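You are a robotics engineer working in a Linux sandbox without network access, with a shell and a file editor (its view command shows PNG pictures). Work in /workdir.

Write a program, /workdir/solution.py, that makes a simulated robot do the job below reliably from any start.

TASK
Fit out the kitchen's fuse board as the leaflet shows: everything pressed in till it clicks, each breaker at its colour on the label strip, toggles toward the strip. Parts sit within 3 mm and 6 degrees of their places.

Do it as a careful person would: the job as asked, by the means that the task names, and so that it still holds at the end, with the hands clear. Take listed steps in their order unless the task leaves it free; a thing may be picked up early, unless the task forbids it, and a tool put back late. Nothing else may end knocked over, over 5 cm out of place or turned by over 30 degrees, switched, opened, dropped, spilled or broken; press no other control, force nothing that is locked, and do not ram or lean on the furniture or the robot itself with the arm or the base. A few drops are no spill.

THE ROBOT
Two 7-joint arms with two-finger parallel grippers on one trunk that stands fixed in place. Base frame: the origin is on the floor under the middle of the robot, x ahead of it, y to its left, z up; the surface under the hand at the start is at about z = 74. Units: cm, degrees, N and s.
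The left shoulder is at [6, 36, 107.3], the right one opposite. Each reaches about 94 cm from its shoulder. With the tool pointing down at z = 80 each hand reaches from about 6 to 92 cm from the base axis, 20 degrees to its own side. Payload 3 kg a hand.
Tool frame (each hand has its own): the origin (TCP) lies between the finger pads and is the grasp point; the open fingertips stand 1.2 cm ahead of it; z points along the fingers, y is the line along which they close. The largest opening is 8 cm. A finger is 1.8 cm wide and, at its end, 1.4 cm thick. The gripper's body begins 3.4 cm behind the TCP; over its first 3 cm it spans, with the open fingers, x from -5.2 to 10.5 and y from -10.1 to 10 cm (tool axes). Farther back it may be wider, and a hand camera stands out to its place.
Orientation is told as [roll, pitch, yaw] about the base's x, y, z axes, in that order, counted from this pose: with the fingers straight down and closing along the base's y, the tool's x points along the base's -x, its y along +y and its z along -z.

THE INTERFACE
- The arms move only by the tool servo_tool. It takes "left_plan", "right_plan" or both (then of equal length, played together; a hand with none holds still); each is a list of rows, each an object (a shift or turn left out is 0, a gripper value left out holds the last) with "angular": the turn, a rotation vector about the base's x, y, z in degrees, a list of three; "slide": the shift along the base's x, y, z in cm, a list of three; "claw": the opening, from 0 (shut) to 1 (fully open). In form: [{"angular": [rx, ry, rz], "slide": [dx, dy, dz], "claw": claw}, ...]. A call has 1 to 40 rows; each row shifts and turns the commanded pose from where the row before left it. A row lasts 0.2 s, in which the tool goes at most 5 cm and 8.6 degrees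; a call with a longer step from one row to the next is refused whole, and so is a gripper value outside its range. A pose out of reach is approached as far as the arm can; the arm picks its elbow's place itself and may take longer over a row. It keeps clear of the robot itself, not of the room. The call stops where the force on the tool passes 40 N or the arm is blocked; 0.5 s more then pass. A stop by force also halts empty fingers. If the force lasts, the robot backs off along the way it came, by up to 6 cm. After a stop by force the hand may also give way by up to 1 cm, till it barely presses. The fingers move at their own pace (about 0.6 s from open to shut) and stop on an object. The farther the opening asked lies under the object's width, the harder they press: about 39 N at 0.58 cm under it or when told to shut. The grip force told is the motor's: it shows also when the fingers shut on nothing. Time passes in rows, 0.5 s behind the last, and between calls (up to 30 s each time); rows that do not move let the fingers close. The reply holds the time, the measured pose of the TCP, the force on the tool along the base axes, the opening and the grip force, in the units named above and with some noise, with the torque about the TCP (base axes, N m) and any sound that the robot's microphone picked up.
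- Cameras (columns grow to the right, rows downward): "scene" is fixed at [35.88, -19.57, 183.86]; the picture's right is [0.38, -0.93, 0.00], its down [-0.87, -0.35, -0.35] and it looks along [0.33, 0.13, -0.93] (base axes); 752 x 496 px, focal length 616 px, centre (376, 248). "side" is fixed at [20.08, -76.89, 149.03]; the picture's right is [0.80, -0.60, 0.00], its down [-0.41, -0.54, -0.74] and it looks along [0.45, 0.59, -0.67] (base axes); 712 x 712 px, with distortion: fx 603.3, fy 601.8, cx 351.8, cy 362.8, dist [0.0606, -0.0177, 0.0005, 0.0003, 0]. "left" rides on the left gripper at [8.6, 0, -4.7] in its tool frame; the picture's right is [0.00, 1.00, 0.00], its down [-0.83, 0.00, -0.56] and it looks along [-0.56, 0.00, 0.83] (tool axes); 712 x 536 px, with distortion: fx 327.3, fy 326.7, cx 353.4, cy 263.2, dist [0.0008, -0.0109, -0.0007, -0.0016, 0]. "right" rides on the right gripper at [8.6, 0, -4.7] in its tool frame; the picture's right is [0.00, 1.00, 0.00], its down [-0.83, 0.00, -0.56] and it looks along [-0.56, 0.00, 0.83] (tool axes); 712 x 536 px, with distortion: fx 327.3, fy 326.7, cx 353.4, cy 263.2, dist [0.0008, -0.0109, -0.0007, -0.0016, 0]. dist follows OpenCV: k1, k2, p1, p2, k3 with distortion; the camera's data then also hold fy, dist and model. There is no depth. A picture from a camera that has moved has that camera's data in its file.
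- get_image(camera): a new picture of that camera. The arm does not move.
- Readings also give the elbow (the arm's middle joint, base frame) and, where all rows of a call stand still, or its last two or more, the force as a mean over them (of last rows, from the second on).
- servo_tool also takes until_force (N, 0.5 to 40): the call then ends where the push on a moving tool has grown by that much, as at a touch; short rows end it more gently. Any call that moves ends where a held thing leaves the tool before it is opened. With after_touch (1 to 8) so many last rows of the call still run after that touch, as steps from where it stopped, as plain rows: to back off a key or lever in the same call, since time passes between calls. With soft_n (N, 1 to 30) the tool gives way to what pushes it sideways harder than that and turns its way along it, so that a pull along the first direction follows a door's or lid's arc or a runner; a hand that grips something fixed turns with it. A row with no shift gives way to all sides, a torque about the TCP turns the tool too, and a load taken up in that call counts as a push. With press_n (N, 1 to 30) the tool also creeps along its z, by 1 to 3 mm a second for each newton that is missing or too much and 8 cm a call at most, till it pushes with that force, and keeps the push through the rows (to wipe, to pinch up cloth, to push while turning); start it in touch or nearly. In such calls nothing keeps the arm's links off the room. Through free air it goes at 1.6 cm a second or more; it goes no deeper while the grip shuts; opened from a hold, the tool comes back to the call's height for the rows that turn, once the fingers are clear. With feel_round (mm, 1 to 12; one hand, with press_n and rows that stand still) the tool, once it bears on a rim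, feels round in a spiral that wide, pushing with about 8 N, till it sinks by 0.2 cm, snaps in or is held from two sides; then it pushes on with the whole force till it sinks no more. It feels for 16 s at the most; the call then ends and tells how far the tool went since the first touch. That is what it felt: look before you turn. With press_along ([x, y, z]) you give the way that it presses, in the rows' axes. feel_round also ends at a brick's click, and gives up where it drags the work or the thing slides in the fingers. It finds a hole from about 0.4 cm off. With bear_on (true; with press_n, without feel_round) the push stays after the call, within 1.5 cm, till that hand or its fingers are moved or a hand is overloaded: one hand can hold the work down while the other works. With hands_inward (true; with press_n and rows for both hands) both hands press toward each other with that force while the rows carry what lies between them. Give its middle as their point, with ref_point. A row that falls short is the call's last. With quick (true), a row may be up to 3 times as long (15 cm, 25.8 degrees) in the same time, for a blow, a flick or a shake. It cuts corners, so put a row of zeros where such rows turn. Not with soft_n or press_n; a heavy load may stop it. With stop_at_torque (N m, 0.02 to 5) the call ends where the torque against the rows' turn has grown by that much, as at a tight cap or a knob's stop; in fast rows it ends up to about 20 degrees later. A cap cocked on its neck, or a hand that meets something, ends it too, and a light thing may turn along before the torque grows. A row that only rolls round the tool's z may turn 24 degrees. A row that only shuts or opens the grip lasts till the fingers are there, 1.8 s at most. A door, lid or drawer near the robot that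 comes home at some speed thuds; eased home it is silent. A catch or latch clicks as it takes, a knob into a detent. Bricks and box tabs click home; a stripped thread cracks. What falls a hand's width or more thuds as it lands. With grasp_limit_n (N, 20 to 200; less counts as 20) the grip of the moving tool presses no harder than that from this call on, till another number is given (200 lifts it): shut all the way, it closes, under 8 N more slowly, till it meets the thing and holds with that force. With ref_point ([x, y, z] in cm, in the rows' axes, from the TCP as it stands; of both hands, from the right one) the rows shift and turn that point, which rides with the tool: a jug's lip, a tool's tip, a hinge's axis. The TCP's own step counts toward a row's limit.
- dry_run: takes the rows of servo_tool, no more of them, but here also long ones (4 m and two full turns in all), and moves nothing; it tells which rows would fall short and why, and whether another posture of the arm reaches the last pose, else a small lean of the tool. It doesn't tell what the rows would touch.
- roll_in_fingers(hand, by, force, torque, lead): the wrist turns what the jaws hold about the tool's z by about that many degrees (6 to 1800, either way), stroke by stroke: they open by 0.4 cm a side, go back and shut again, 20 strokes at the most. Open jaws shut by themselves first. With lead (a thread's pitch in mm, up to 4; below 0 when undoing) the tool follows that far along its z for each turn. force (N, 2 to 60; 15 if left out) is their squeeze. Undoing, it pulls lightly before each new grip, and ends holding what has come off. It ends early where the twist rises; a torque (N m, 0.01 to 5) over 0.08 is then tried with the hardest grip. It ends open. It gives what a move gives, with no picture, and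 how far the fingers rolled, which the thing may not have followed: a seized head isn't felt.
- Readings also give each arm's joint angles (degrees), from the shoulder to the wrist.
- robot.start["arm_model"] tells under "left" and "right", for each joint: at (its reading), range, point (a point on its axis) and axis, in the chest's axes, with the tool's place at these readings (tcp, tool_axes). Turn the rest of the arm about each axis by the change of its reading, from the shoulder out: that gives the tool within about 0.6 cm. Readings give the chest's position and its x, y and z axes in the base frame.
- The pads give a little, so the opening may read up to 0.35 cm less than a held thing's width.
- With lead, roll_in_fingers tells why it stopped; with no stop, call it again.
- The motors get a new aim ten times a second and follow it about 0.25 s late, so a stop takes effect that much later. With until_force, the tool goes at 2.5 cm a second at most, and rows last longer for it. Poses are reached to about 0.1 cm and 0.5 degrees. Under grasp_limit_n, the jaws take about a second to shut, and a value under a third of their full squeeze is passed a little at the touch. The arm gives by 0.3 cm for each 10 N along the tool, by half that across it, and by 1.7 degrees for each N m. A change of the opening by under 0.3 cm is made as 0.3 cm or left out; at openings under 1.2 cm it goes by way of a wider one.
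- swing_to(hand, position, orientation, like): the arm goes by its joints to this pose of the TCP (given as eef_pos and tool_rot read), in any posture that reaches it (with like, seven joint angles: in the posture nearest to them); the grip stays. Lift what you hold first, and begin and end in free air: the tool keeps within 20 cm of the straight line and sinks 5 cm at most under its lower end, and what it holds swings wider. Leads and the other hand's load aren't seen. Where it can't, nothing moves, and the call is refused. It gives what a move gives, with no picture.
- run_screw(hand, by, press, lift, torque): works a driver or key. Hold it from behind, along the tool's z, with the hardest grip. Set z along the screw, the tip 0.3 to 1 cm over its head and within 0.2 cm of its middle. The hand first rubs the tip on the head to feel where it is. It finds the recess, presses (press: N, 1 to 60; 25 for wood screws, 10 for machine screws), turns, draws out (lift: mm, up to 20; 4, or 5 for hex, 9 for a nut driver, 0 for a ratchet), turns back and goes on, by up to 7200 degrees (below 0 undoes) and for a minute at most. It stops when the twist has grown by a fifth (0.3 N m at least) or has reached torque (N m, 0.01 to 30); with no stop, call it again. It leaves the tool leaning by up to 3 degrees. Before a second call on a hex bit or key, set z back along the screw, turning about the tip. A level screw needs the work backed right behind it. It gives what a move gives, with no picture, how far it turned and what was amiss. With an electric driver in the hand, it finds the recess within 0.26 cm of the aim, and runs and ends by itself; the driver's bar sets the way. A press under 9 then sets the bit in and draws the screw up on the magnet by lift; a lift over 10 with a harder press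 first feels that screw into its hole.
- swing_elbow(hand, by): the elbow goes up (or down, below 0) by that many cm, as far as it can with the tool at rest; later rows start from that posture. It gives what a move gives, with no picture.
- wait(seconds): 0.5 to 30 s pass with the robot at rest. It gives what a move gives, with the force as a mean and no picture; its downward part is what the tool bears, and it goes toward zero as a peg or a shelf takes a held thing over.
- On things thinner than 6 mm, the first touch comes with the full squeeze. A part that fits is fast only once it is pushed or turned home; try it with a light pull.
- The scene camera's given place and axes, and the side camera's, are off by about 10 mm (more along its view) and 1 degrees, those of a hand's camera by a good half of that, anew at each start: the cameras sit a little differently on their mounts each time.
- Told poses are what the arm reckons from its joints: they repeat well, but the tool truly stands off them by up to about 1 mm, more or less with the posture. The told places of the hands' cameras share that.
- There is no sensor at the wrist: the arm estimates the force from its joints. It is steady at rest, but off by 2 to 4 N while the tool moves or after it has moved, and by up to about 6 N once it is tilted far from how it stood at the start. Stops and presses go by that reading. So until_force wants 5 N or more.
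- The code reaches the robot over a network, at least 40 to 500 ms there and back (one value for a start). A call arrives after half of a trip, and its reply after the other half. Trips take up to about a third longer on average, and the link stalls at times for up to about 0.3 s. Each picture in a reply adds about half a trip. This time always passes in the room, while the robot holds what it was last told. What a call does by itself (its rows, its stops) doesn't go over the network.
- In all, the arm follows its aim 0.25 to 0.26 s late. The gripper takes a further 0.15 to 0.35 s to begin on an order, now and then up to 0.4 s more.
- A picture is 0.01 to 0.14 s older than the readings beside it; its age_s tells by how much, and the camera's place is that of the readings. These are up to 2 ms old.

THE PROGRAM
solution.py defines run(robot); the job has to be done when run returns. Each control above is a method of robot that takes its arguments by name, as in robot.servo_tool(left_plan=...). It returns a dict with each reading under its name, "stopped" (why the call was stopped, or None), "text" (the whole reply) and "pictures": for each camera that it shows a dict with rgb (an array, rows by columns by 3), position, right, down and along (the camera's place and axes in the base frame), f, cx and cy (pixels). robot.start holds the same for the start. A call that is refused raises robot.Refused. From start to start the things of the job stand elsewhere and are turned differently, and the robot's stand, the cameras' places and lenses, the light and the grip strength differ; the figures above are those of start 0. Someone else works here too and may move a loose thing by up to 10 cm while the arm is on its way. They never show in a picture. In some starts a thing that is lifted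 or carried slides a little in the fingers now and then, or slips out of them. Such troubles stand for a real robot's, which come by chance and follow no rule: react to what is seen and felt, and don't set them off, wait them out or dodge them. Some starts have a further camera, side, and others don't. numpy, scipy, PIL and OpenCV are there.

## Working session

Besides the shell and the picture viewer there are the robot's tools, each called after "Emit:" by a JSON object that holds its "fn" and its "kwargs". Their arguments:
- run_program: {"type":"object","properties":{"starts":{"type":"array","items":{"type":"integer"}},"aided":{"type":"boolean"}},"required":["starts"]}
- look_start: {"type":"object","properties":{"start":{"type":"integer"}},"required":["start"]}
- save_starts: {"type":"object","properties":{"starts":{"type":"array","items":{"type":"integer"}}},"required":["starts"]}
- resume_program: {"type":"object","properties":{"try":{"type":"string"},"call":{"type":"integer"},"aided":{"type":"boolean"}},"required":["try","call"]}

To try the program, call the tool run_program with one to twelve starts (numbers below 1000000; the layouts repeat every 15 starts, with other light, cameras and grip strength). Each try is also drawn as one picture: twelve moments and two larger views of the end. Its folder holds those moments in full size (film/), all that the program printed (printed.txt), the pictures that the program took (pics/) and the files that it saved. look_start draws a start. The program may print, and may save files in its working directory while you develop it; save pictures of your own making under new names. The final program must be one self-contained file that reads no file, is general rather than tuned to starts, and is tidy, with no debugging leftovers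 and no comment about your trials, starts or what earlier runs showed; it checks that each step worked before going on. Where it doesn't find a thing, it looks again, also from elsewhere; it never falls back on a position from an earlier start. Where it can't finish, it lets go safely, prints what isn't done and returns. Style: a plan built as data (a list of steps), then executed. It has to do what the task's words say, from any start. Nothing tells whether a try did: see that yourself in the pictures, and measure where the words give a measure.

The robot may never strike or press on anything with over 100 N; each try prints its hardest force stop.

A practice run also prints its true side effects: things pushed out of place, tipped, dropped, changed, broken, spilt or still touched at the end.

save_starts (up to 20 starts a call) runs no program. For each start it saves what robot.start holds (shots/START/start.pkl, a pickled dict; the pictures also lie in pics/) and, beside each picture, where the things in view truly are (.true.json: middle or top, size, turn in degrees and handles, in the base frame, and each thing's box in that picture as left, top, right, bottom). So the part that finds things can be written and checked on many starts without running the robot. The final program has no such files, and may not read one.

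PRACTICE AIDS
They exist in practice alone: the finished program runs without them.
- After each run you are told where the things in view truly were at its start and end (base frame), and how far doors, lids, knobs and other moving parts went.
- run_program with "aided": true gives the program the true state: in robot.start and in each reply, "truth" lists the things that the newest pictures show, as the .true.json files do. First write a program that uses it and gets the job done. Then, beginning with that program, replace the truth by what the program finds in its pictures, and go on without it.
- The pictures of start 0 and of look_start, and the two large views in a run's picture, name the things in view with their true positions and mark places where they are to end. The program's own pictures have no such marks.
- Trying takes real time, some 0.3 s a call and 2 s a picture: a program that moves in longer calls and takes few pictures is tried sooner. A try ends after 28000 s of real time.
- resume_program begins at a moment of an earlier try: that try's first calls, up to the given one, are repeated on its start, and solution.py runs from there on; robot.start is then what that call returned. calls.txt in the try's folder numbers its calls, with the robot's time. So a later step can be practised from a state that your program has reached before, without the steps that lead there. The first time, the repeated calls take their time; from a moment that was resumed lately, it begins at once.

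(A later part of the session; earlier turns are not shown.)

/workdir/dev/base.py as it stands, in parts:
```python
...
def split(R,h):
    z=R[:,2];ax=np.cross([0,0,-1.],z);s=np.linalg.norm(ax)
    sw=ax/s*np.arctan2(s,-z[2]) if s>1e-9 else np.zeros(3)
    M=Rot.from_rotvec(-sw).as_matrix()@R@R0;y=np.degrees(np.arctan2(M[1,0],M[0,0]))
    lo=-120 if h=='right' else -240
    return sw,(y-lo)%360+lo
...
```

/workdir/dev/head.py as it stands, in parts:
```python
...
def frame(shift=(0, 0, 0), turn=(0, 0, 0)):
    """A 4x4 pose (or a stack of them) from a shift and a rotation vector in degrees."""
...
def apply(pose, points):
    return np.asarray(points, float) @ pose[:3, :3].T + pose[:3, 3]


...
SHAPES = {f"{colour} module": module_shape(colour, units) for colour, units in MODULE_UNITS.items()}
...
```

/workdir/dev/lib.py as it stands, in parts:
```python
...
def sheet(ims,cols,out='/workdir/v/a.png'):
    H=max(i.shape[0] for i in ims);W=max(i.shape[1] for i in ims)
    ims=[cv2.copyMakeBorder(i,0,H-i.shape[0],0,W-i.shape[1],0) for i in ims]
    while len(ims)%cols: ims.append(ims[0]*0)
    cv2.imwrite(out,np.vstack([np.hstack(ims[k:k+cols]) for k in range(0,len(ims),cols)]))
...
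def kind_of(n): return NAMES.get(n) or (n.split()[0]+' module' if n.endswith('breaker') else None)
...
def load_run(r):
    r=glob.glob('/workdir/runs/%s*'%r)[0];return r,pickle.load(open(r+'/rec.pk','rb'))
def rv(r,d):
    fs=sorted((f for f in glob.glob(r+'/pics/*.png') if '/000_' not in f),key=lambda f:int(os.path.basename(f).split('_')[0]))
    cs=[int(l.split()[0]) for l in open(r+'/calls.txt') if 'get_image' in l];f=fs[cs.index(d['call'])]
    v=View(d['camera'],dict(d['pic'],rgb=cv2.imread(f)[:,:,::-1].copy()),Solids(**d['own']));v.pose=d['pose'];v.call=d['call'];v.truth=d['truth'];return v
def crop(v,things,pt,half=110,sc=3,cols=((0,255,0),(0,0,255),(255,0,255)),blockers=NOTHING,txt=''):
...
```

Emit:
{"fn": "run_program", "kwargs": {"starts": [31,34,36], "aided": true}}

```text
start 31: the program ran to its end; ended at 1015 s after 493 calls; force stops 0; side effects: none; picture: runs/015_start31/film.png
truly, at the start (base frame, cm): cable grommet middle [81.8, 25.2, 74.8], turned -105.0 degrees; cable grommet middle [72.0, -64.5, 74.8], turned -126.0 degrees; cable grommet middle [89.7, -56.6, 74.8], turned -74.0 degrees; green earth bar middle [88.7, -43.0, 75.2], turned -73.0 degrees; blue neutral bar middle [79.3, 8.6, 75.2], turned -98.0 degrees; blue neutral bar middle [84.1, 18.2, 75.2], turned -62.0 degrees; red main switch middle [71.5, 2.3, 77.6], turned -90.0 degrees; black trip switch middle [64.0, 8.3, 77.6], turned -85.0 degrees; purple breaker middle [63.9, -44.8, 77.6], turned -85.0 degrees; blue breaker middle [63.9, 18.3, 77.6], turned -67.0 degrees; orange breaker middle [74.6, -47.4, 77.6], turned -85.0 degrees; green breaker middle [74.4, 18.1, 77.6], turned -116.0 degrees; white blank middle [70.2, 31.9, 77.3], turned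 -80.0 degrees; black trip switch middle [76.9, -41.7, 77.6], turned -107.0 degrees; purple breaker middle [63.0, 13.0, 77.6], turned -90.0 degrees; purple breaker middle [64.6, -53.3, 77.6], turned -88.0 degrees
truly, at the end (base frame, cm): cable grommet middle [83.2, -27.0, 75.7], turned -39.0 degrees; cable grommet middle [83.2, -7.0, 75.7], turned -128.0 degrees; cable grommet middle [83.2, -17.0, 75.7], turned -48.0 degrees; green earth bar middle [78.6, -7.0, 76.8], turned -90.0 degrees; blue neutral bar middle [78.6, -27.0, 76.8], turned -90.0 degrees; blue neutral bar middle [78.6, -17.0, 76.8], turned -90.0 degrees; red main switch middle [71.5, -4.4, 79.4], turned -90.0 degrees; black trip switch middle [71.5, -20.6, 79.4], turned -90.0 degrees; purple breaker middle [71.5, -10.7, 79.4], turned -90.0 degrees; blue breaker middle [71.5, -12.5, 79.4], turned -90.0 degrees; orange breaker middle [71.5, -14.3, 79.4], turned -90.0 degrees; green breaker middle [71.5, -28.7, 79.4], turned -90.0 degrees; white blank middle [71.5, -30.5, 79.1], turned -90.0 degrees; black trip switch middle [71.5, -8.0, 79.4], turned -90.0 degrees; purple breaker middle [71.5, -25.1, 79.4], turned -90.0 degrees; purple breaker middle [71.5, -23.3, 79.4], turned -90.0 degrees
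All parts clicked home.
real 1076 s, 493 calls

start 34: the program ran to its end; ended at 1069 s after 561 calls; force stops 3, the hardest at 42 N; side effects: none; picture: runs/015_start34/film.png
truly, at the start (base frame, cm): cable grommet middle [77.5, 28.3, 74.8], turned -97.0 degrees; cable grommet middle [72.8, -62.0, 74.8], turned -92.0 degrees; cable grommet middle [91.8, -56.7, 74.8], turned -118.0 degrees; green earth bar middle [88.4, -40.0, 75.2], turned -72.0 degrees; blue neutral bar middle [82.3, 8.8, 75.2], turned -76.0 degrees; blue neutral bar middle [85.1, 22.7, 75.2], turned -65.0 degrees; red main switch middle [74.3, 7.4, 77.6], turned -85.0 degrees; black trip switch middle [63.9, 6.5, 77.6], turned -114.0 degrees; purple breaker middle [59.4, -46.2, 77.6], turned -77.0 degrees; blue breaker middle [60.6, 17.9, 77.6], turned -86.0 degrees; orange breaker middle [76.0, -48.0, 77.6], turned -112.0 degrees; green breaker middle [71.1, 20.9, 77.6], turned -87.0 degrees; white blank middle [59.7, 27.2, 77.3], turned -76.0 degrees; black trip switch middle [75.6, -37.8, 77.6], turned -82.0 degrees; purple breaker middle [63.2, 13.1, 77.6], turned -94.0 degrees; purple breaker middle [59.0, -53.5, 77.6], turned -95.0 degrees
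truly, at the end (base frame, cm): cable grommet middle [83.2, -27.0, 75.7], turned 169.0 degrees; cable grommet middle [83.2, -7.0, 75.7], turned -129.0 degrees; cable grommet middle [83.2, -17.0, 75.7], turned -113.0 degrees; green earth bar middle [78.6, -7.0, 76.8], turned -91.0 degrees; blue neutral bar middle [78.6, -27.0, 76.8], turned -90.0 degrees; blue neutral bar middle [78.6, -17.0, 76.8], turned -90.0 degrees; red main switch middle [71.5, -4.4, 79.4], turned -90.0 degrees; black trip switch middle [71.5, -8.0, 79.4], turned -90.0 degrees; purple breaker middle [71.5, -23.3, 79.4], turned -90.0 degrees; blue breaker middle [71.5, -12.5, 79.4], turned -90.0 degrees; orange breaker middle [71.5, -14.3, 79.4], turned -90.0 degrees; green breaker middle [71.5, -28.7, 79.4], turned -90.0 degrees; white blank middle [71.5, -30.5, 79.1], turned -91.0 degrees; black trip switch middle [71.5, -20.6, 79.4], turned -90.0 degrees; purple breaker middle [71.5, -25.1, 79.4], turned -90.0 degrees; purple breaker middle [71.5, -10.7, 79.4], turned -90.0 degrees
right rib: the blue bar did not click; looking again.
All parts clicked home.
real 1137 s, 561 calls

start 36: the program ran to its end; ended at 1234 s after 475 calls; force stops 0; side effects: none; picture: runs/015_start36/film.png
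truly, at the start (base frame, cm): cable grommet middle [86.2, 26.2, 74.8], turned -91.0 degrees; cable grommet middle [60.0, -62.7, 74.8], turned -118.0 degrees; cable grommet middle [92.5, -46.9, 74.8], turned -94.0 degrees; green earth bar middle [87.2, -42.2, 75.2], turned -99.0 degrees; blue neutral bar middle [78.0, 11.8, 75.2], turned -114.0 degrees; blue neutral bar middle [91.0, 17.8, 75.2], turned -100.0 degrees; red main switch middle [78.6, 2.6, 77.6], turned -98.0 degrees; black trip switch middle [60.2, 6.2, 77.6], turned -92.0 degrees; purple breaker middle [64.2, -46.4, 77.6], turned -94.0 degrees; blue breaker middle [59.3, 20.1, 77.6], turned -89.0 degrees; orange breaker middle [74.4, -47.1, 77.6], turned -106.0 degrees; green breaker middle [77.1, 18.9, 77.6], turned -82.0 degrees; white blank middle [64.8, 26.2, 77.3], turned -98.0 degrees; black trip switch middle [78.7, -40.3, 77.6], turned -70.0 degrees; purple breaker middle [59.1, 15.4, 77.6], turned -97.0 degrees; purple breaker middle [64.1, -55.3, 77.6], turned -90.0 degrees
truly, at the end (base frame, cm): cable grommet middle [83.2, -27.0, 75.7], turned 104.0 degrees; cable grommet middle [83.2, -7.0, 75.7], turned 117.0 degrees; cable grommet middle [83.2, -17.0, 75.7], turned -99.0 degrees; green earth bar middle [78.6, -7.0, 76.8], turned -90.0 degrees; blue neutral bar middle [78.6, -17.0, 76.8], turned -90.0 degrees; blue neutral bar middle [91.0, 17.8, 75.2], turned -100.0 degrees; red main switch middle [78.6, 2.6, 77.6], turned -98.0 degrees; black trip switch middle [60.2, 6.2, 77.6], turned -92.0 degrees; purple breaker middle [64.2, -46.4, 77.6], turned -94.0 degrees; blue breaker middle [59.3, 20.1, 77.6], turned -89.0 degrees; orange breaker middle [74.4, -47.1, 77.6], turned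 -106.0 degrees; green breaker middle [77.1, 18.9, 77.6], turned -82.0 degrees; white blank middle [64.8, 26.2, 77.3], turned -98.0 degrees; black trip switch middle [78.7, -40.3, 77.6], turned -70.0 degrees; purple breaker middle [59.1, 15.4, 77.6], turned -97.0 degrees; purple breaker middle [64.1, -55.3, 77.6], turned -90.0 degrees
left rib: the green bar did not click; looking again.
right rib: the blue bar is not where it was seen; looking again.
right rib: the blue bar is not where it was seen; looking again.
right rib: the blue bar is not where it was seen; looking again.
right rib: the blue bar is not where it was seen; looking again.
right rib: the blue bar is not where it was seen; looking again.
right rib: the blue bar is not where it was seen; looking again.
Stopped: the blue bar is not where it was seen. Not fitted: blue bar at right rib; red module at label 1 of the strip; black module at label 2 of the strip; purple module at label 3 of the strip; blue module at label 4 of the strip; orange module at label 5 of the strip; green module at label 6 of the strip; white module at label 7 of the strip; black module at label 8 of the strip; purple module at label 9 of the strip; purple module at label 10 of the strip; orange module at label 11 of the strip; green module at label 12 of the strip; white module at label 13 of the strip
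real 1178 s, 475 calls
```

```bash
cd /workdir; for s in 31 34 36; do echo == $s; grep -E 'MOVE|PRESS|FEEL|  !|dry' runs/015_start$s/log.txt | sed -e 's/MOVE c[0-9]* for [a-z]* [a-z]* //; s/ of the strip//; s/\/\[[^]]*\]//g' | cut -c1-150 | awk '/->/{printf "\n%s", $0; next}{printf "\n     %s", $0}' | grep -v '^$' | head -75; done
```

```text
== 31
hole: right grommet [ 72.02 -64.54  74.82] w3.0/4.6 tilt20 head17 st59.7 -> SEAT tilt20 head15 st68.5 cost 2.6 t16.4
       PRESS grommet touch [ 0.02 -0.02  0.14] end [0.09 0.03 0.01] click True
hole: right grommet [ 89.72 -56.68  74.82] w3.0/4.6 tilt30 head155 st70.5 -> SEAT tilt30 head180 st63.8 cost 5.0 t0.8
       PRESS grommet touch [ 0.01 -0.03  0.13] end [ 0.05 -0.03  0.  ] click True
hole: left grommet [81.83 25.13 74.82] w3.0/4.6 tilt5 head-80 st68.2 -> [59.5  -3.02] tilt5 head15 st57.5 cost 10.1 t7.8
hole: right grommet [59.5  -3.02 74.83] w3.0/4.6 tilt5 head30 st53.5 -> SEAT tilt5 head-0 st68.0 cost 0.8 t4.3
       PRESS grommet touch [ 0.01 -0.    0.1 ] end [ 0.04 -0.01 -0.11] click True
left rib: right green bar [ 88.82 -43.09  75.17] w7.0/8.0 tilt15 head197 st71.0 -> SEAT tilt15 head180 st65.8 cost 5.3 t0.4
       FEEL green bar touch [0.01 0.07 0.54] end [-0.12 -0.05  0.1 ]
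       PRESS green bar touch [-0.12 -0.05  0.1 ] end [-0.06  0.01 -0.02] click True
middle rib: left blue bar [84.08 18.21 75.17] w7.0/8.0 tilt10 head-152 st69.8 -> [59.5  -7.52] tilt10 head-180 st58.8 cost 10.1 t7.8
middle rib: right blue bar [59.5  -7.52 75.17] w7.0/8.0 tilt0 head0 st53.0 -> SEAT tilt0 head-0 st66.9 cost 0.1 t6.1
       PRESS blue bar touch [ 0.16 -0.    0.12] end [ 0.14  0.01 -0.02] click True
right rib: left blue bar [79.33  8.64 75.17] w1.4/3.0 tilt5 head-98 st70.0 -> [59.5  -7.52] tilt5 head-90 st60.2 cost 10.7 t5.0
right rib: right blue bar [59.5  -7.52 75.17] w7.0/8.0 tilt0 head0 st53.0 -> SEAT tilt0 head-0 st65.1 cost 0.1 t5.5
       FEEL blue bar touch [ 0.15 -0.02  0.61] end [ 0.23 -0.02  0.07]
       PRESS blue bar touch [ 0.23 -0.02  0.07] end [ 0.23 -0.   -0.05] click True
label 1: right red module [71.51  2.28 77.65] w4.5/6.1 tilt0 head90 st67.3 -> SEAT tilt0 head90 st64.0 cost 0.0 t0.4
       PRESS red module touch [ 0.06 -0.03  0.16] end [-0.    0.1  -0.02] click True
label 2: right black module [ 76.93 -41.71  77.65] w4.5/6.1 tilt0 head73 st62.7 -> SEAT tilt0 head90 st62.5 cost 0.0 t0.5
       PRESS black module touch [ 0.08 -0.06  0.12] end [ 0.04  0.08 -0.02] click True
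label 3: right purple module [ 63.94 -44.86  77.65] w4.5/6.1 tilt0 head95 st50.3 -> SEAT tilt0 head90 st61.5 cost 1.0 t0.7
       PRESS purple module touch [ 0.02 -0.03  0.11] end [ 0.01  0.02 -0.01] click True
label 4: right blue module [63.91 18.3  77.65] w4.5/6.1 tilt5 head113 st70.2 -> SEAT tilt5 head90 st60.3 cost 2.3 t0.5
       PRESS blue module touch [0.06 0.   0.08] end [ 0.01  0.08 -0.06] click True
label 5: right orange module [ 74.58 -47.47  77.65] w4.5/6.1 tilt0 head95 st61.2 -> SEAT tilt0 head90 st60.3 cost 1.0 t0.3
       PRESS orange module touch [0.01 0.03 0.13] end [ 0.01  0.08 -0.  ] click True
label 6: right green module [ 69.   -36.16  77.65] w4.5/6.1 tilt0 head86 st54.6 -> SEAT tilt0 head90 st59.8 cost 1.0 t0.3
       PRESS green module touch [0.04 0.04 0.15] end [0.01 0.04 0.03] click True
label 7: right white module [ 76.42 -53.63  77.3 ] w4.5/6.1 tilt0 head120 st64.3 -> SEAT tilt0 head90 st59.3 cost 1.0 t0.3
       PRESS white module touch [-0.04 -0.02  0.09] end [-0.01  0.15 -0.05] click True
label 8: right black module [64.01  8.33 77.65] w4.5/6.1 tilt0 head95 st64.4 -> SEAT tilt0 head90 st58.6 cost 0.0 t0.3
       PRESS black module touch [0.04 0.06 0.17] end [-0.    0.07  0.04] click True
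label 9: right purple module [ 64.58 -53.36  77.65] w4.5/6.1 tilt0 head92 st52.8 -> SEAT tilt0 head90 st58.1 cost 1.0 t0.3
       PRESS purple module touch [ 0.03 -0.05  0.18] end [-0.01  0.09  0.04] click True
label 10: right purple module [62.99 13.   77.65] w4.5/6.1 tilt0 head90 st66.5 -> SEAT tilt0 head90 st57.8 cost 1.0 t0.3
       PRESS purple module touch [-0.   -0.04  0.15] end [-0.03  0.15  0.02] click True
label 11: left orange module [84.88  2.03 77.65] w1.7/3.3 tilt30 head-3 st69.7 -> [67.    8.98] tilt30 head-30 st50.6 cost 11.3 t3.8
label 11: right orange module [67.    8.98 77.65] w4.5/6.1 tilt0 head60 st67.0 -> SEAT tilt0 head90 st57.5 cost 1.0 t3.3
       PRESS orange module touch [0.03 0.02 0.14] end [ 0.01  0.1  -0.01] click True
label 12: right green module [74.41 18.12 77.65] w4.5/6.1 tilt35 head64 st69.9 -> SEAT tilt35 head90 st57.5 cost 5.7 t0.4
       PRESS green module touch [0.01 0.01 0.16] end [0.   0.11 0.01] click True
label 13: left white module [70.13 31.87 77.3 ] w4.5/6.1 tilt0 head-80 st55.9 -> [62.5  14.98] tilt0 head-120 st51.9 cost 7.7 t3.6
label 13: right white module [62.5  14.98 77.3 ] w4.5/6.1 tilt0 head60 st67.3 -> SEAT tilt0 head90 st57.1 cost 1.0 t3.3
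       PRESS white module touch [-0.01  0.02  0.14] end [-0.01  0.05  0.04] click True
== 34
hole: right grommet [ 72.89 -61.96  74.82] w3.0/4.6 tilt20 head37 st60.9 -> SEAT tilt20 head0 st68.8 cost 1.9 t16.8
       FEEL grommet touch [0.11 0.09 0.65] end [0.06 0.03 0.15]
       PRESS grommet touch [0.06 0.03 0.15] end [0.01 0.02 0.05] click True
hole: right grommet [ 91.79 -56.63  74.82] w3.0/4.6 tilt40 head175 st71.2 -> SEAT tilt40 head180 st62.7 cost 9.9 t0.7
       PRESS grommet touch [ 0.05 -0.    0.16] end [0.12 0.02 0.04] click True
hole: left grommet [77.38 28.29 74.82] w3.0/4.6 tilt0 head-85 st63.9 -> [59.46 -2.97] tilt0 head-150 st58.4 cost 10.1 t5.7
hole: right grommet [59.46 -2.97 74.83] w3.0/4.6 tilt5 head30 st53.5 -> SEAT tilt5 head0 st67.9 cost 0.8 t4.6
       PRESS grommet touch [ 0.   -0.02  0.09] end [ 0.07  0.   -0.04] click True
left rib: right green bar [ 88.42 -39.94  75.17] w1.4/4.7 tilt20 head138 st70.1 -> [ 74.46 -67.47] tilt20 head90 st65.2 cost 12.2 t1.2
left rib: right green bar [ 74.46 -67.47  75.17] w7.0/8.0 tilt5 head0 st66.0 -> SEAT tilt5 head0 st68.5 cost 0.2 t0.4
       FEEL green bar touch [0.15 0.06 0.49] end [0.16 0.02 0.05]
       PRESS green bar touch [0.16 0.02 0.05] end [ 0.16  0.   -0.06] click True
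middle rib: left blue bar [85.08 22.75 75.17] w7.0/8.0 tilt15 head-155 st68.5 -> [59.46 -7.47] tilt15 head-180 st57.7 cost 10.1 t5.5
middle rib: right blue bar [59.46 -7.47 75.17] w7.0/8.0 tilt0 head0 st53.0 -> SEAT tilt0 head0 st66.9 cost 0.1 t5.4
       PRESS blue bar touch [ 0.13 -0.04  0.03] end [ 0.11  0.   -0.12] click True
right rib: left blue bar [82.24  8.91 75.17] w1.4/6.0 tilt5 head-213 st71.3 -> [59.46 -2.97] tilt5 head30 st59.0 cost 22.1 t8.5
right rib: right blue bar [59.46 -2.97 75.17] w1.4/3.0 tilt0 head30 st55.2 -> SEAT tilt0 head90 st65.0 cost 1.7 t6.1
       PRESS blue bar touch [ 0.   -0.    0.39] end [ 0.1   0.14 -0.15] click False
       PRESS blue bar touch [-0.07  0.01 -0.09] end [ 0.02  0.02 -0.26] click False
       PRESS blue bar touch [-0.02 -0.   -0.09] end [ 0.03 -0.01 -0.25] click False
       !press_home: the blue bar did not click
right rib: right blue bar [59.62 -3.04 75.97] w1.4/3.0 tilt9 head39 st53.3 -> SEAT tilt5 head90 st65.3 cost 1.7 t12.6
       PRESS blue bar touch [0.08 0.03 0.26] end [0.04 0.03 0.13] click True
label 1: left red module [74.19  7.47 77.65] w4.5/6.1 tilt5 head-85 st64.8 -> SEAT tilt5 head-90 st67.5 cost 0.1 t3.4
       PRESS red module touch [ 0.06 -0.09  0.08] end [ 0.03 -0.05 -0.03] click True
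label 2: right black module [63.84  6.55 77.65] w4.5/6.1 tilt0 head66 st63.1 -> SEAT tilt0 head90 st62.5 cost 0.0 t4.1
       PRESS black module touch [ 0.07 -0.05  0.19] end [0.06 0.05 0.03] click True
label 3: right purple module [ 59.03 -53.48  77.65] w4.5/6.1 tilt0 head86 st47.5 -> SEAT tilt0 head90 st61.4 cost 1.0 t0.2
       PRESS purple module touch [0.04 0.01 0.15] end [0.04 0.03 0.02] click True
label 4: right blue module [60.5  17.95 77.65] w4.5/6.1 tilt0 head94 st68.0 -> SEAT tilt0 head90 st60.8 cost 1.0 t0.2
       PRESS blue module touch [0.01 0.04 0.07] end [ 0.03  0.07 -0.03] click True
label 5: right orange module [ 76.03 -48.    77.65] w4.5/6.1 tilt0 head68 st62.5 -> SEAT tilt0 head90 st60.3 cost 1.0 t0.2
       PRESS orange module touch [ 0.01 -0.04  0.13] end [ 0.03 -0.01 -0.  ] click True
label 6: right green module [ 59.18 -30.52  77.65] w4.5/6.1 tilt0 head117 st45.2 -> SEAT tilt0 head90 st59.7 cost 1.0 t0.2
       PRESS green module touch [ 0.12 -0.17  0.13] end [0.08 0.08 0.  ] click True
label 7: right white module [ 73.21 -52.86  77.3 ] w4.5/6.1 tilt0 head90 st60.9 -> SEAT tilt0 head90 st59.2 cost 1.0 t0.2
       PRESS white module touch [ 0.01 -0.02  0.19] end [ 0.04 -0.06  0.05] click True
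label 8: right black module [ 75.57 -37.78  77.65] w4.5/6.1 tilt0 head98 st61.2 -> SEAT tilt0 head90 st58.6 cost 0.0 t0.2
       PRESS black module touch [ 0.05 -0.05  0.17] end [0.04 0.03 0.04] click True
label 9: right purple module [ 59.39 -46.23  77.65] w4.5/6.1 tilt0 head103 st46.1 -> SEAT tilt0 head90 st58.0 cost 1.0 t0.2
       PRESS purple module touch [ 0.01 -0.02  0.11] end [0.03 0.02 0.  ] click True
label 10: right purple module [63.12 13.14 77.65] w4.5/6.1 tilt0 head86 st66.6 -> SEAT tilt0 head90 st57.7 cost 1.0 t0.2
       PRESS purple module touch [-0.01  0.02  0.1 ] end [ 0.02  0.06 -0.02] click True
label 11: left orange module [76.18 16.23 77.65] w4.5/6.1 tilt0 head-92 st64.5 -> [66.96  9.03] tilt0 head-120 st58.2 cost 7.5 t3.5
label 11: right orange module [66.96  9.03 77.65] w4.5/6.1 tilt0 head60 st67.0 -> SEAT tilt0 head90 st57.5 cost 1.0 t3.0
       PRESS orange module touch [ 0.08 -0.01  0.12] end [ 0.02  0.04 -0.01] click True
label 12: right green module [71.04 20.99 77.65] w4.5/6.1 tilt45 head93 st71.2 -> SEAT tilt45 head90 st58.0 cost 10.7 t0.2
       PRESS green module touch [-0.05  0.02  0.1 ] end [ 0.01  0.15 -0.04] click True
label 13: right white module [59.54 27.22 77.3 ] w4.5/6.1 tilt30 head105 st69.3 -> SEAT tilt30 head90 st57.3 cost 4.5 t0.2
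       PRESS white module touch [0.01 0.03 0.12] end [-0.02  0.09  0.  ] click True
== 36
hole: right grommet [ 60.04 -62.8   74.82] w3.0/4.6 tilt20 head-70 st57.9 -> SEAT tilt20 head165 st69.6 cost 3.2 t14.2
       PRESS grommet touch [-0.09  0.04  0.17] end [-0.04  0.06  0.03] click True
hole: right grommet [ 92.52 -46.99  74.82] w3.0/4.6 tilt35 head185 st70.8 -> SEAT tilt35 head180 st63.2 cost 7.1 t0.8
       PRESS grommet touch [-0.03  0.04  0.08] end [-0.01  0.02 -0.04] click True
hole: left grommet [86.21 26.07 74.82] w3.0/4.6 tilt15 head-4 st68.4 -> [67.03 11.96] tilt15 head-165 st62.1 cost 10.5 t7.4
hole: right grommet [67.03 11.96 74.83] w3.0/4.6 tilt5 head0 st68.4 -> SEAT tilt5 head-0 st68.0 cost 1.5 t5.0
       PRESS grommet touch [-0.01 -0.    0.11] end [ 0.    0.03 -0.  ] click True
left rib: right green bar [ 87.26 -42.33  75.17] w1.4/6.0 tilt10 head36 st71.2 -> SEAT tilt10 head90 st69.7 cost 15.3 t1.4
       FEEL green bar touch [-0.03  0.03  0.75] end [-0.07 -0.14  0.63]
       !check_hold: the green bar is not held as it was taken
       FEEL green bar touch [-0.07  0.08  0.57] end [0.01 0.04 0.59]
       FEEL green bar touch [-0.03  0.    0.56] end [-0.   -0.08  0.59]
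       !press_home: the green bar did not click
left rib: right green bar [ 85.   -41.65  75.26] w1.4/4.7 tilt1 head185 st70.8 -> SEAT tilt0 head-90 st70.0 cost 12.1 t17.9
       FEEL green bar touch [0.03 0.02 0.67] end [0.01 0.15 0.2 ]
       PRESS green bar touch [0.01 0.15 0.2 ] end [-0.05  0.11  0.05] click True
middle rib: left blue bar [78.08 11.73 75.17] w1.4/3.0 tilt5 head-115 st68.0 -> [68.53 10.46] tilt5 head-0 st61.3 cost 10.8 t7.7
middle rib: right blue bar [68.53 10.46 75.17] w1.4/3.0 tilt5 head180 st68.7 -> SEAT tilt5 head90 st67.4 cost 2.2 t5.0
       FEEL blue bar touch [-0.    0.02  0.55] end [-0.05  0.04  0.18]
       PRESS blue bar touch [-0.05  0.04  0.18] end [0.   0.09 0.01] click True
right rib: left blue bar [91.08 17.76 75.17] w7.0/8.0 tilt35 head-190 st70.6 -> [ 59.53 -16.54] tilt35 head-180 st61.2 cost 14.5 t5.1
       !take: the blue bar is not where it was seen
right rib: left blue bar [91.09 17.76 75.17] w7.0/8.0 tilt35 head-190 st70.6 -> [ 59.53 -16.54] tilt35 head-180 st61.2 cost 14.5 t5.3
       !take: the blue bar is not where it was seen
right rib: left blue bar [91.09 17.76 75.17] w7.0/8.0 tilt35 head-190 st70.6 -> [ 59.53 -16.54] tilt35 head-180 st61.2 cost 14.5 t4.8
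       !take: the blue bar is not where it was seen
right rib: left blue bar [91.12 17.74 75.17] w7.0/8.0 tilt35 head-190 st70.6 -> [ 59.53 -16.54] tilt35 head-180 st61.2 cost 14.6 t4.9
       !take: the blue bar is not where it was seen
right rib: left blue bar [91.07 17.75 75.17] w7.0/8.0 tilt35 head-190 st70.6 -> [ 59.53 -16.54] tilt35 head-180 st61.2 cost 14.5 t4.8
       !take: the blue bar is not where it was seen
right rib: left blue bar [91.08 17.73 75.17] w7.0/8.0 tilt35 head-190 st70.6 -> [ 59.53 -16.54] tilt35 head-180 st61.2 cost 14.5 t5.2
       !take: the blue bar is not where it was seen
right rib: left blue bar [91.12 17.74 75.17] w7.0/8.0 tilt35 head-190 st70.6 -> [ 59.53 -16.54] tilt35 head-180 st61.2 cost 14.6 t4.9
       !take: the blue bar is not where it was seen
```

View /workdir/runs/015_start31/film.png

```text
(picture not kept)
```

```bash
cd /workdir/dev; ls -l --time-style=full-iso ../runs/015*/rec.pk | cut -c30-; cat > t_a.py <<'E'
from lib import *
ims=[]
r,R=load_run('015_start36')
x=[x for x in R if x[0]=='place'][-1];v=rv(r,x[1]);sh=SHAPES[x[2]]
ims.append(crop(v,[(sh,x[3]),(sh,x[4])],apply(x[3],sh.centre),half=100,sc=3))
H=[x for x in R if x[0]=='hold' and x[2]=='green bar']
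for x in H[1:3]:
    v=rv(r,x[1]);sh=SHAPES[x[2]];P=x[3]@np.linalg.inv(x[4]);ims.append(crop(v,[(sh,P)],apply(P,sh.centre),half=150,sc=2))
    print([t for t in v.truth if t['name'].startswith('green earth')],apply(P,sh.centre))
r,R=load_run('015_start31')
H=[x for x in R if x[0]=='hold' and x[2].endswith('module')]
for x in (H[1],H[5],H[-4]):
    v=rv(r,x[1]);sh=SHAPES[x[2]];P=x[3]@np.linalg.inv(x[4]);ims.append(crop(v,[(sh,P)],apply(P,sh.centre+(0,0,1)),half=260,sc=600/520))
sheet(ims,3)
E
python3 t_a.py
```

```text
707 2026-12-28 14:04:07.958492315 +0000 ../runs/015_start31/rec.pk
682 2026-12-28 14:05:11.198494626 +0000 ../runs/015_start34/rec.pk
949 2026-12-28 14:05:51.642496105 +0000 ../runs/015_start36/rec.pk
[{'name': 'green earth bar', 'centre': [78.5, -7.8, 78.3], 'size': [7.0, 1.4, 2.5], 'yaw': -91.0, 'tilt': 0, 'foot_top_z': [77.0, 79.6]}] [78.595 -6.922 78.301]
[{'name': 'green earth bar', 'centre': [78.3, -8.1, 81.9], 'size': [7.0, 1.4, 2.5], 'yaw': -91.0, 'tilt': 10, 'foot_top_z': [80.1, 83.8]}] [78.341 -7.168 81.323]
```

View /workdir/v/a.png

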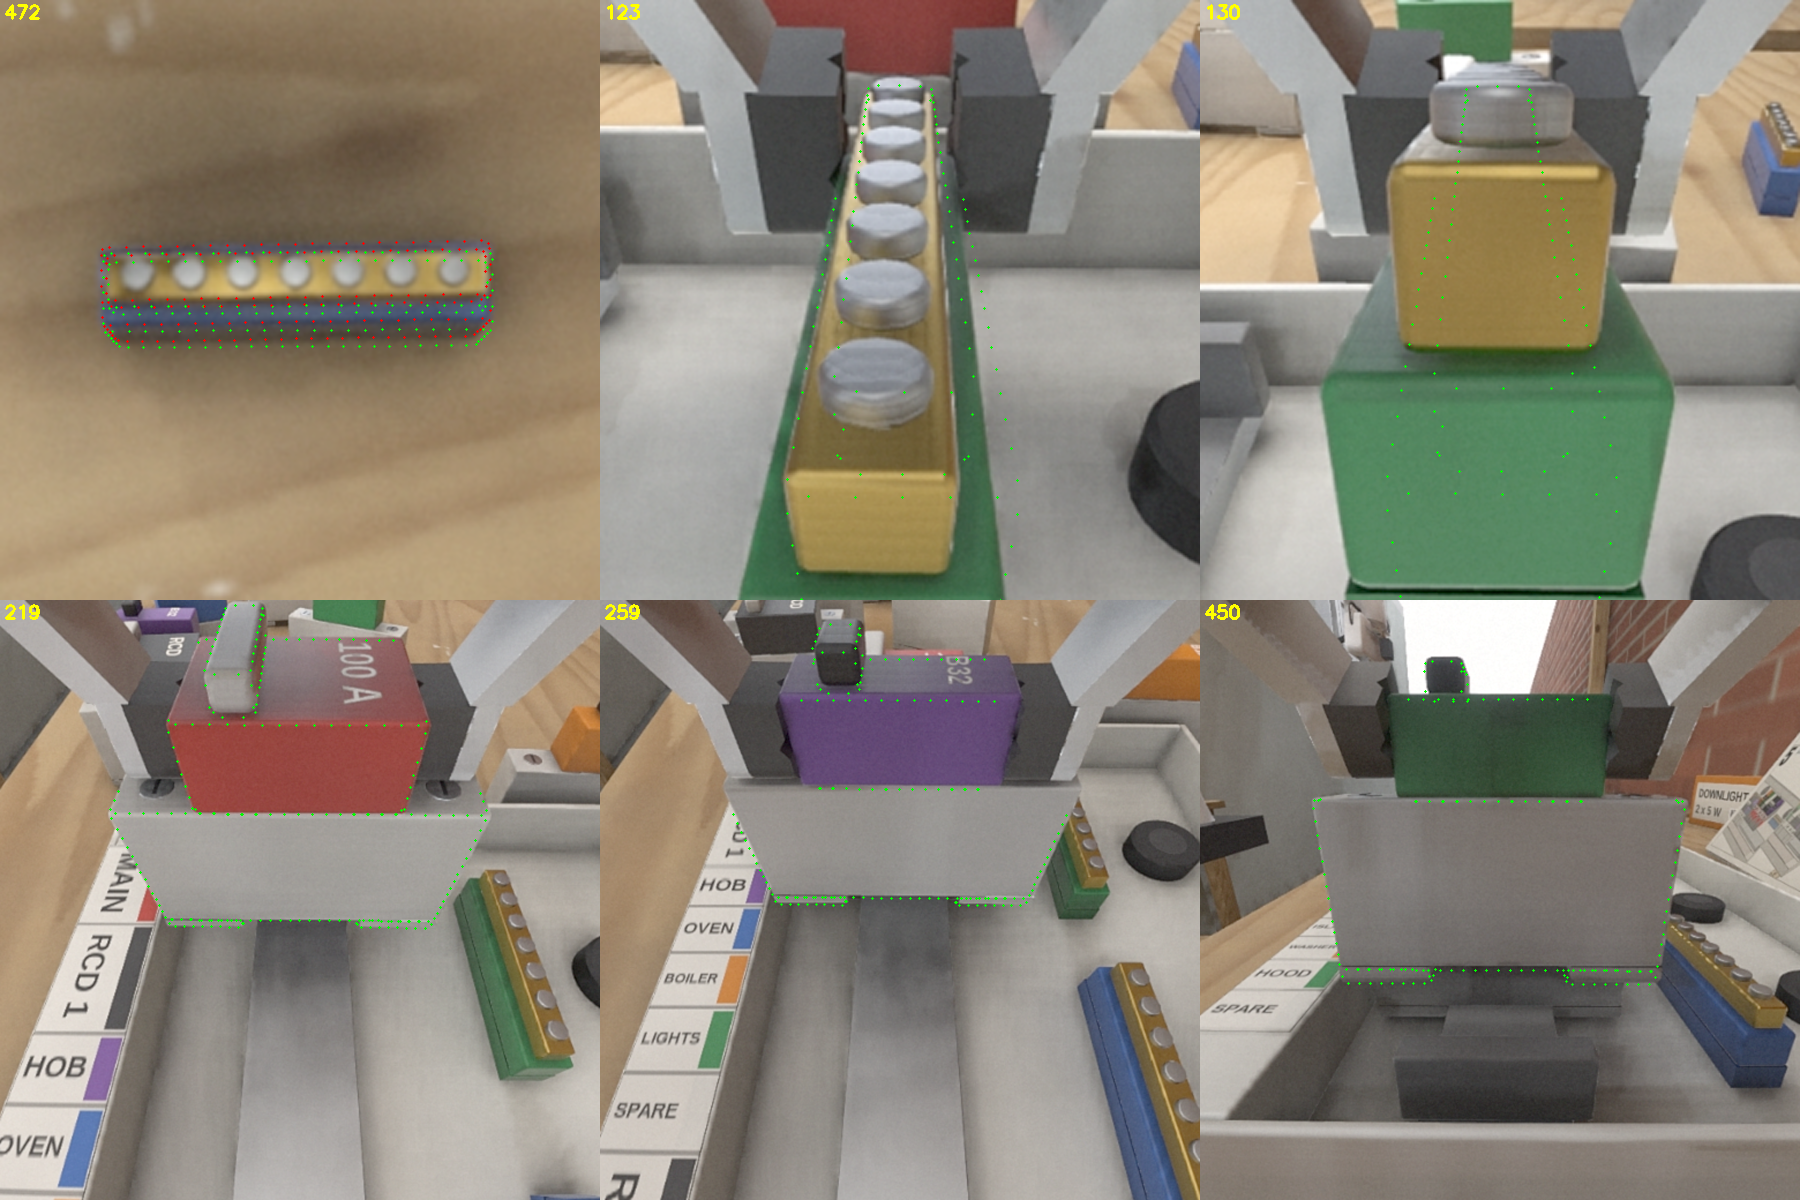

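```bash
cd /workdir/dev; cat > closeups.py <<'E'
from lib import *
def closeups(runs):
    """(run, rec, view, true pose estimate, clean)"""
    for name in runs:
        r,R=load_run(name);n=0
        for i,x in enumerate(R):
            if x[0]=='place': n=0
            if x[0] not in('place','hold'): continue
            sh=SHAPES[x[2]];P=x[4] if x[0]=='place' else x[3]@np.linalg.inv(x[4]);n+=1
            tt=[t for t in (x[1]['truth'] or []) if kind_of(t['name'])==x[2]]
            mid=apply(P,(0,0,{'bar':1.25,'grommet':.85}.get(x[2].split()[-1],3.3 if 'white' in x[2] else 3.65)))
            t=min(tt,key=lambda t:np.linalg.norm(t['centre']-mid),default=None)
            if t is None or np.linalg.norm(t['centre']-mid)>2.5: T=None
            else:
                T=frame(t['centre']-mid)@P
                if x[0]=='place' and abs(T[2,3]-74)<.1: T[2,3]=74
            yield name,r,x,T,(T is not None and t['tilt']<=1 and P[2,2]>.9995 and n<=3)
E
cat > t_a.py <<'E'
from closeups import *
ims=[]
for name,r,x,T,clean in closeups(['015_start31','015_start34','015_start36']):
    if x[2]=='grommet' and clean and x[0]=='hold' and len(ims)<12:
        v=rv(r,x[1]);v.rgb=np.clip(v.rgb*1.8,0,255).astype(np.uint8);ims.append(crop(v,[(SHAPES['grommet'],T)],apply(T,(0,0,.9)),half=75,sc=3))
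sheet(ims,4)
E
python3 t_a.py
```

```text
(no output)
```

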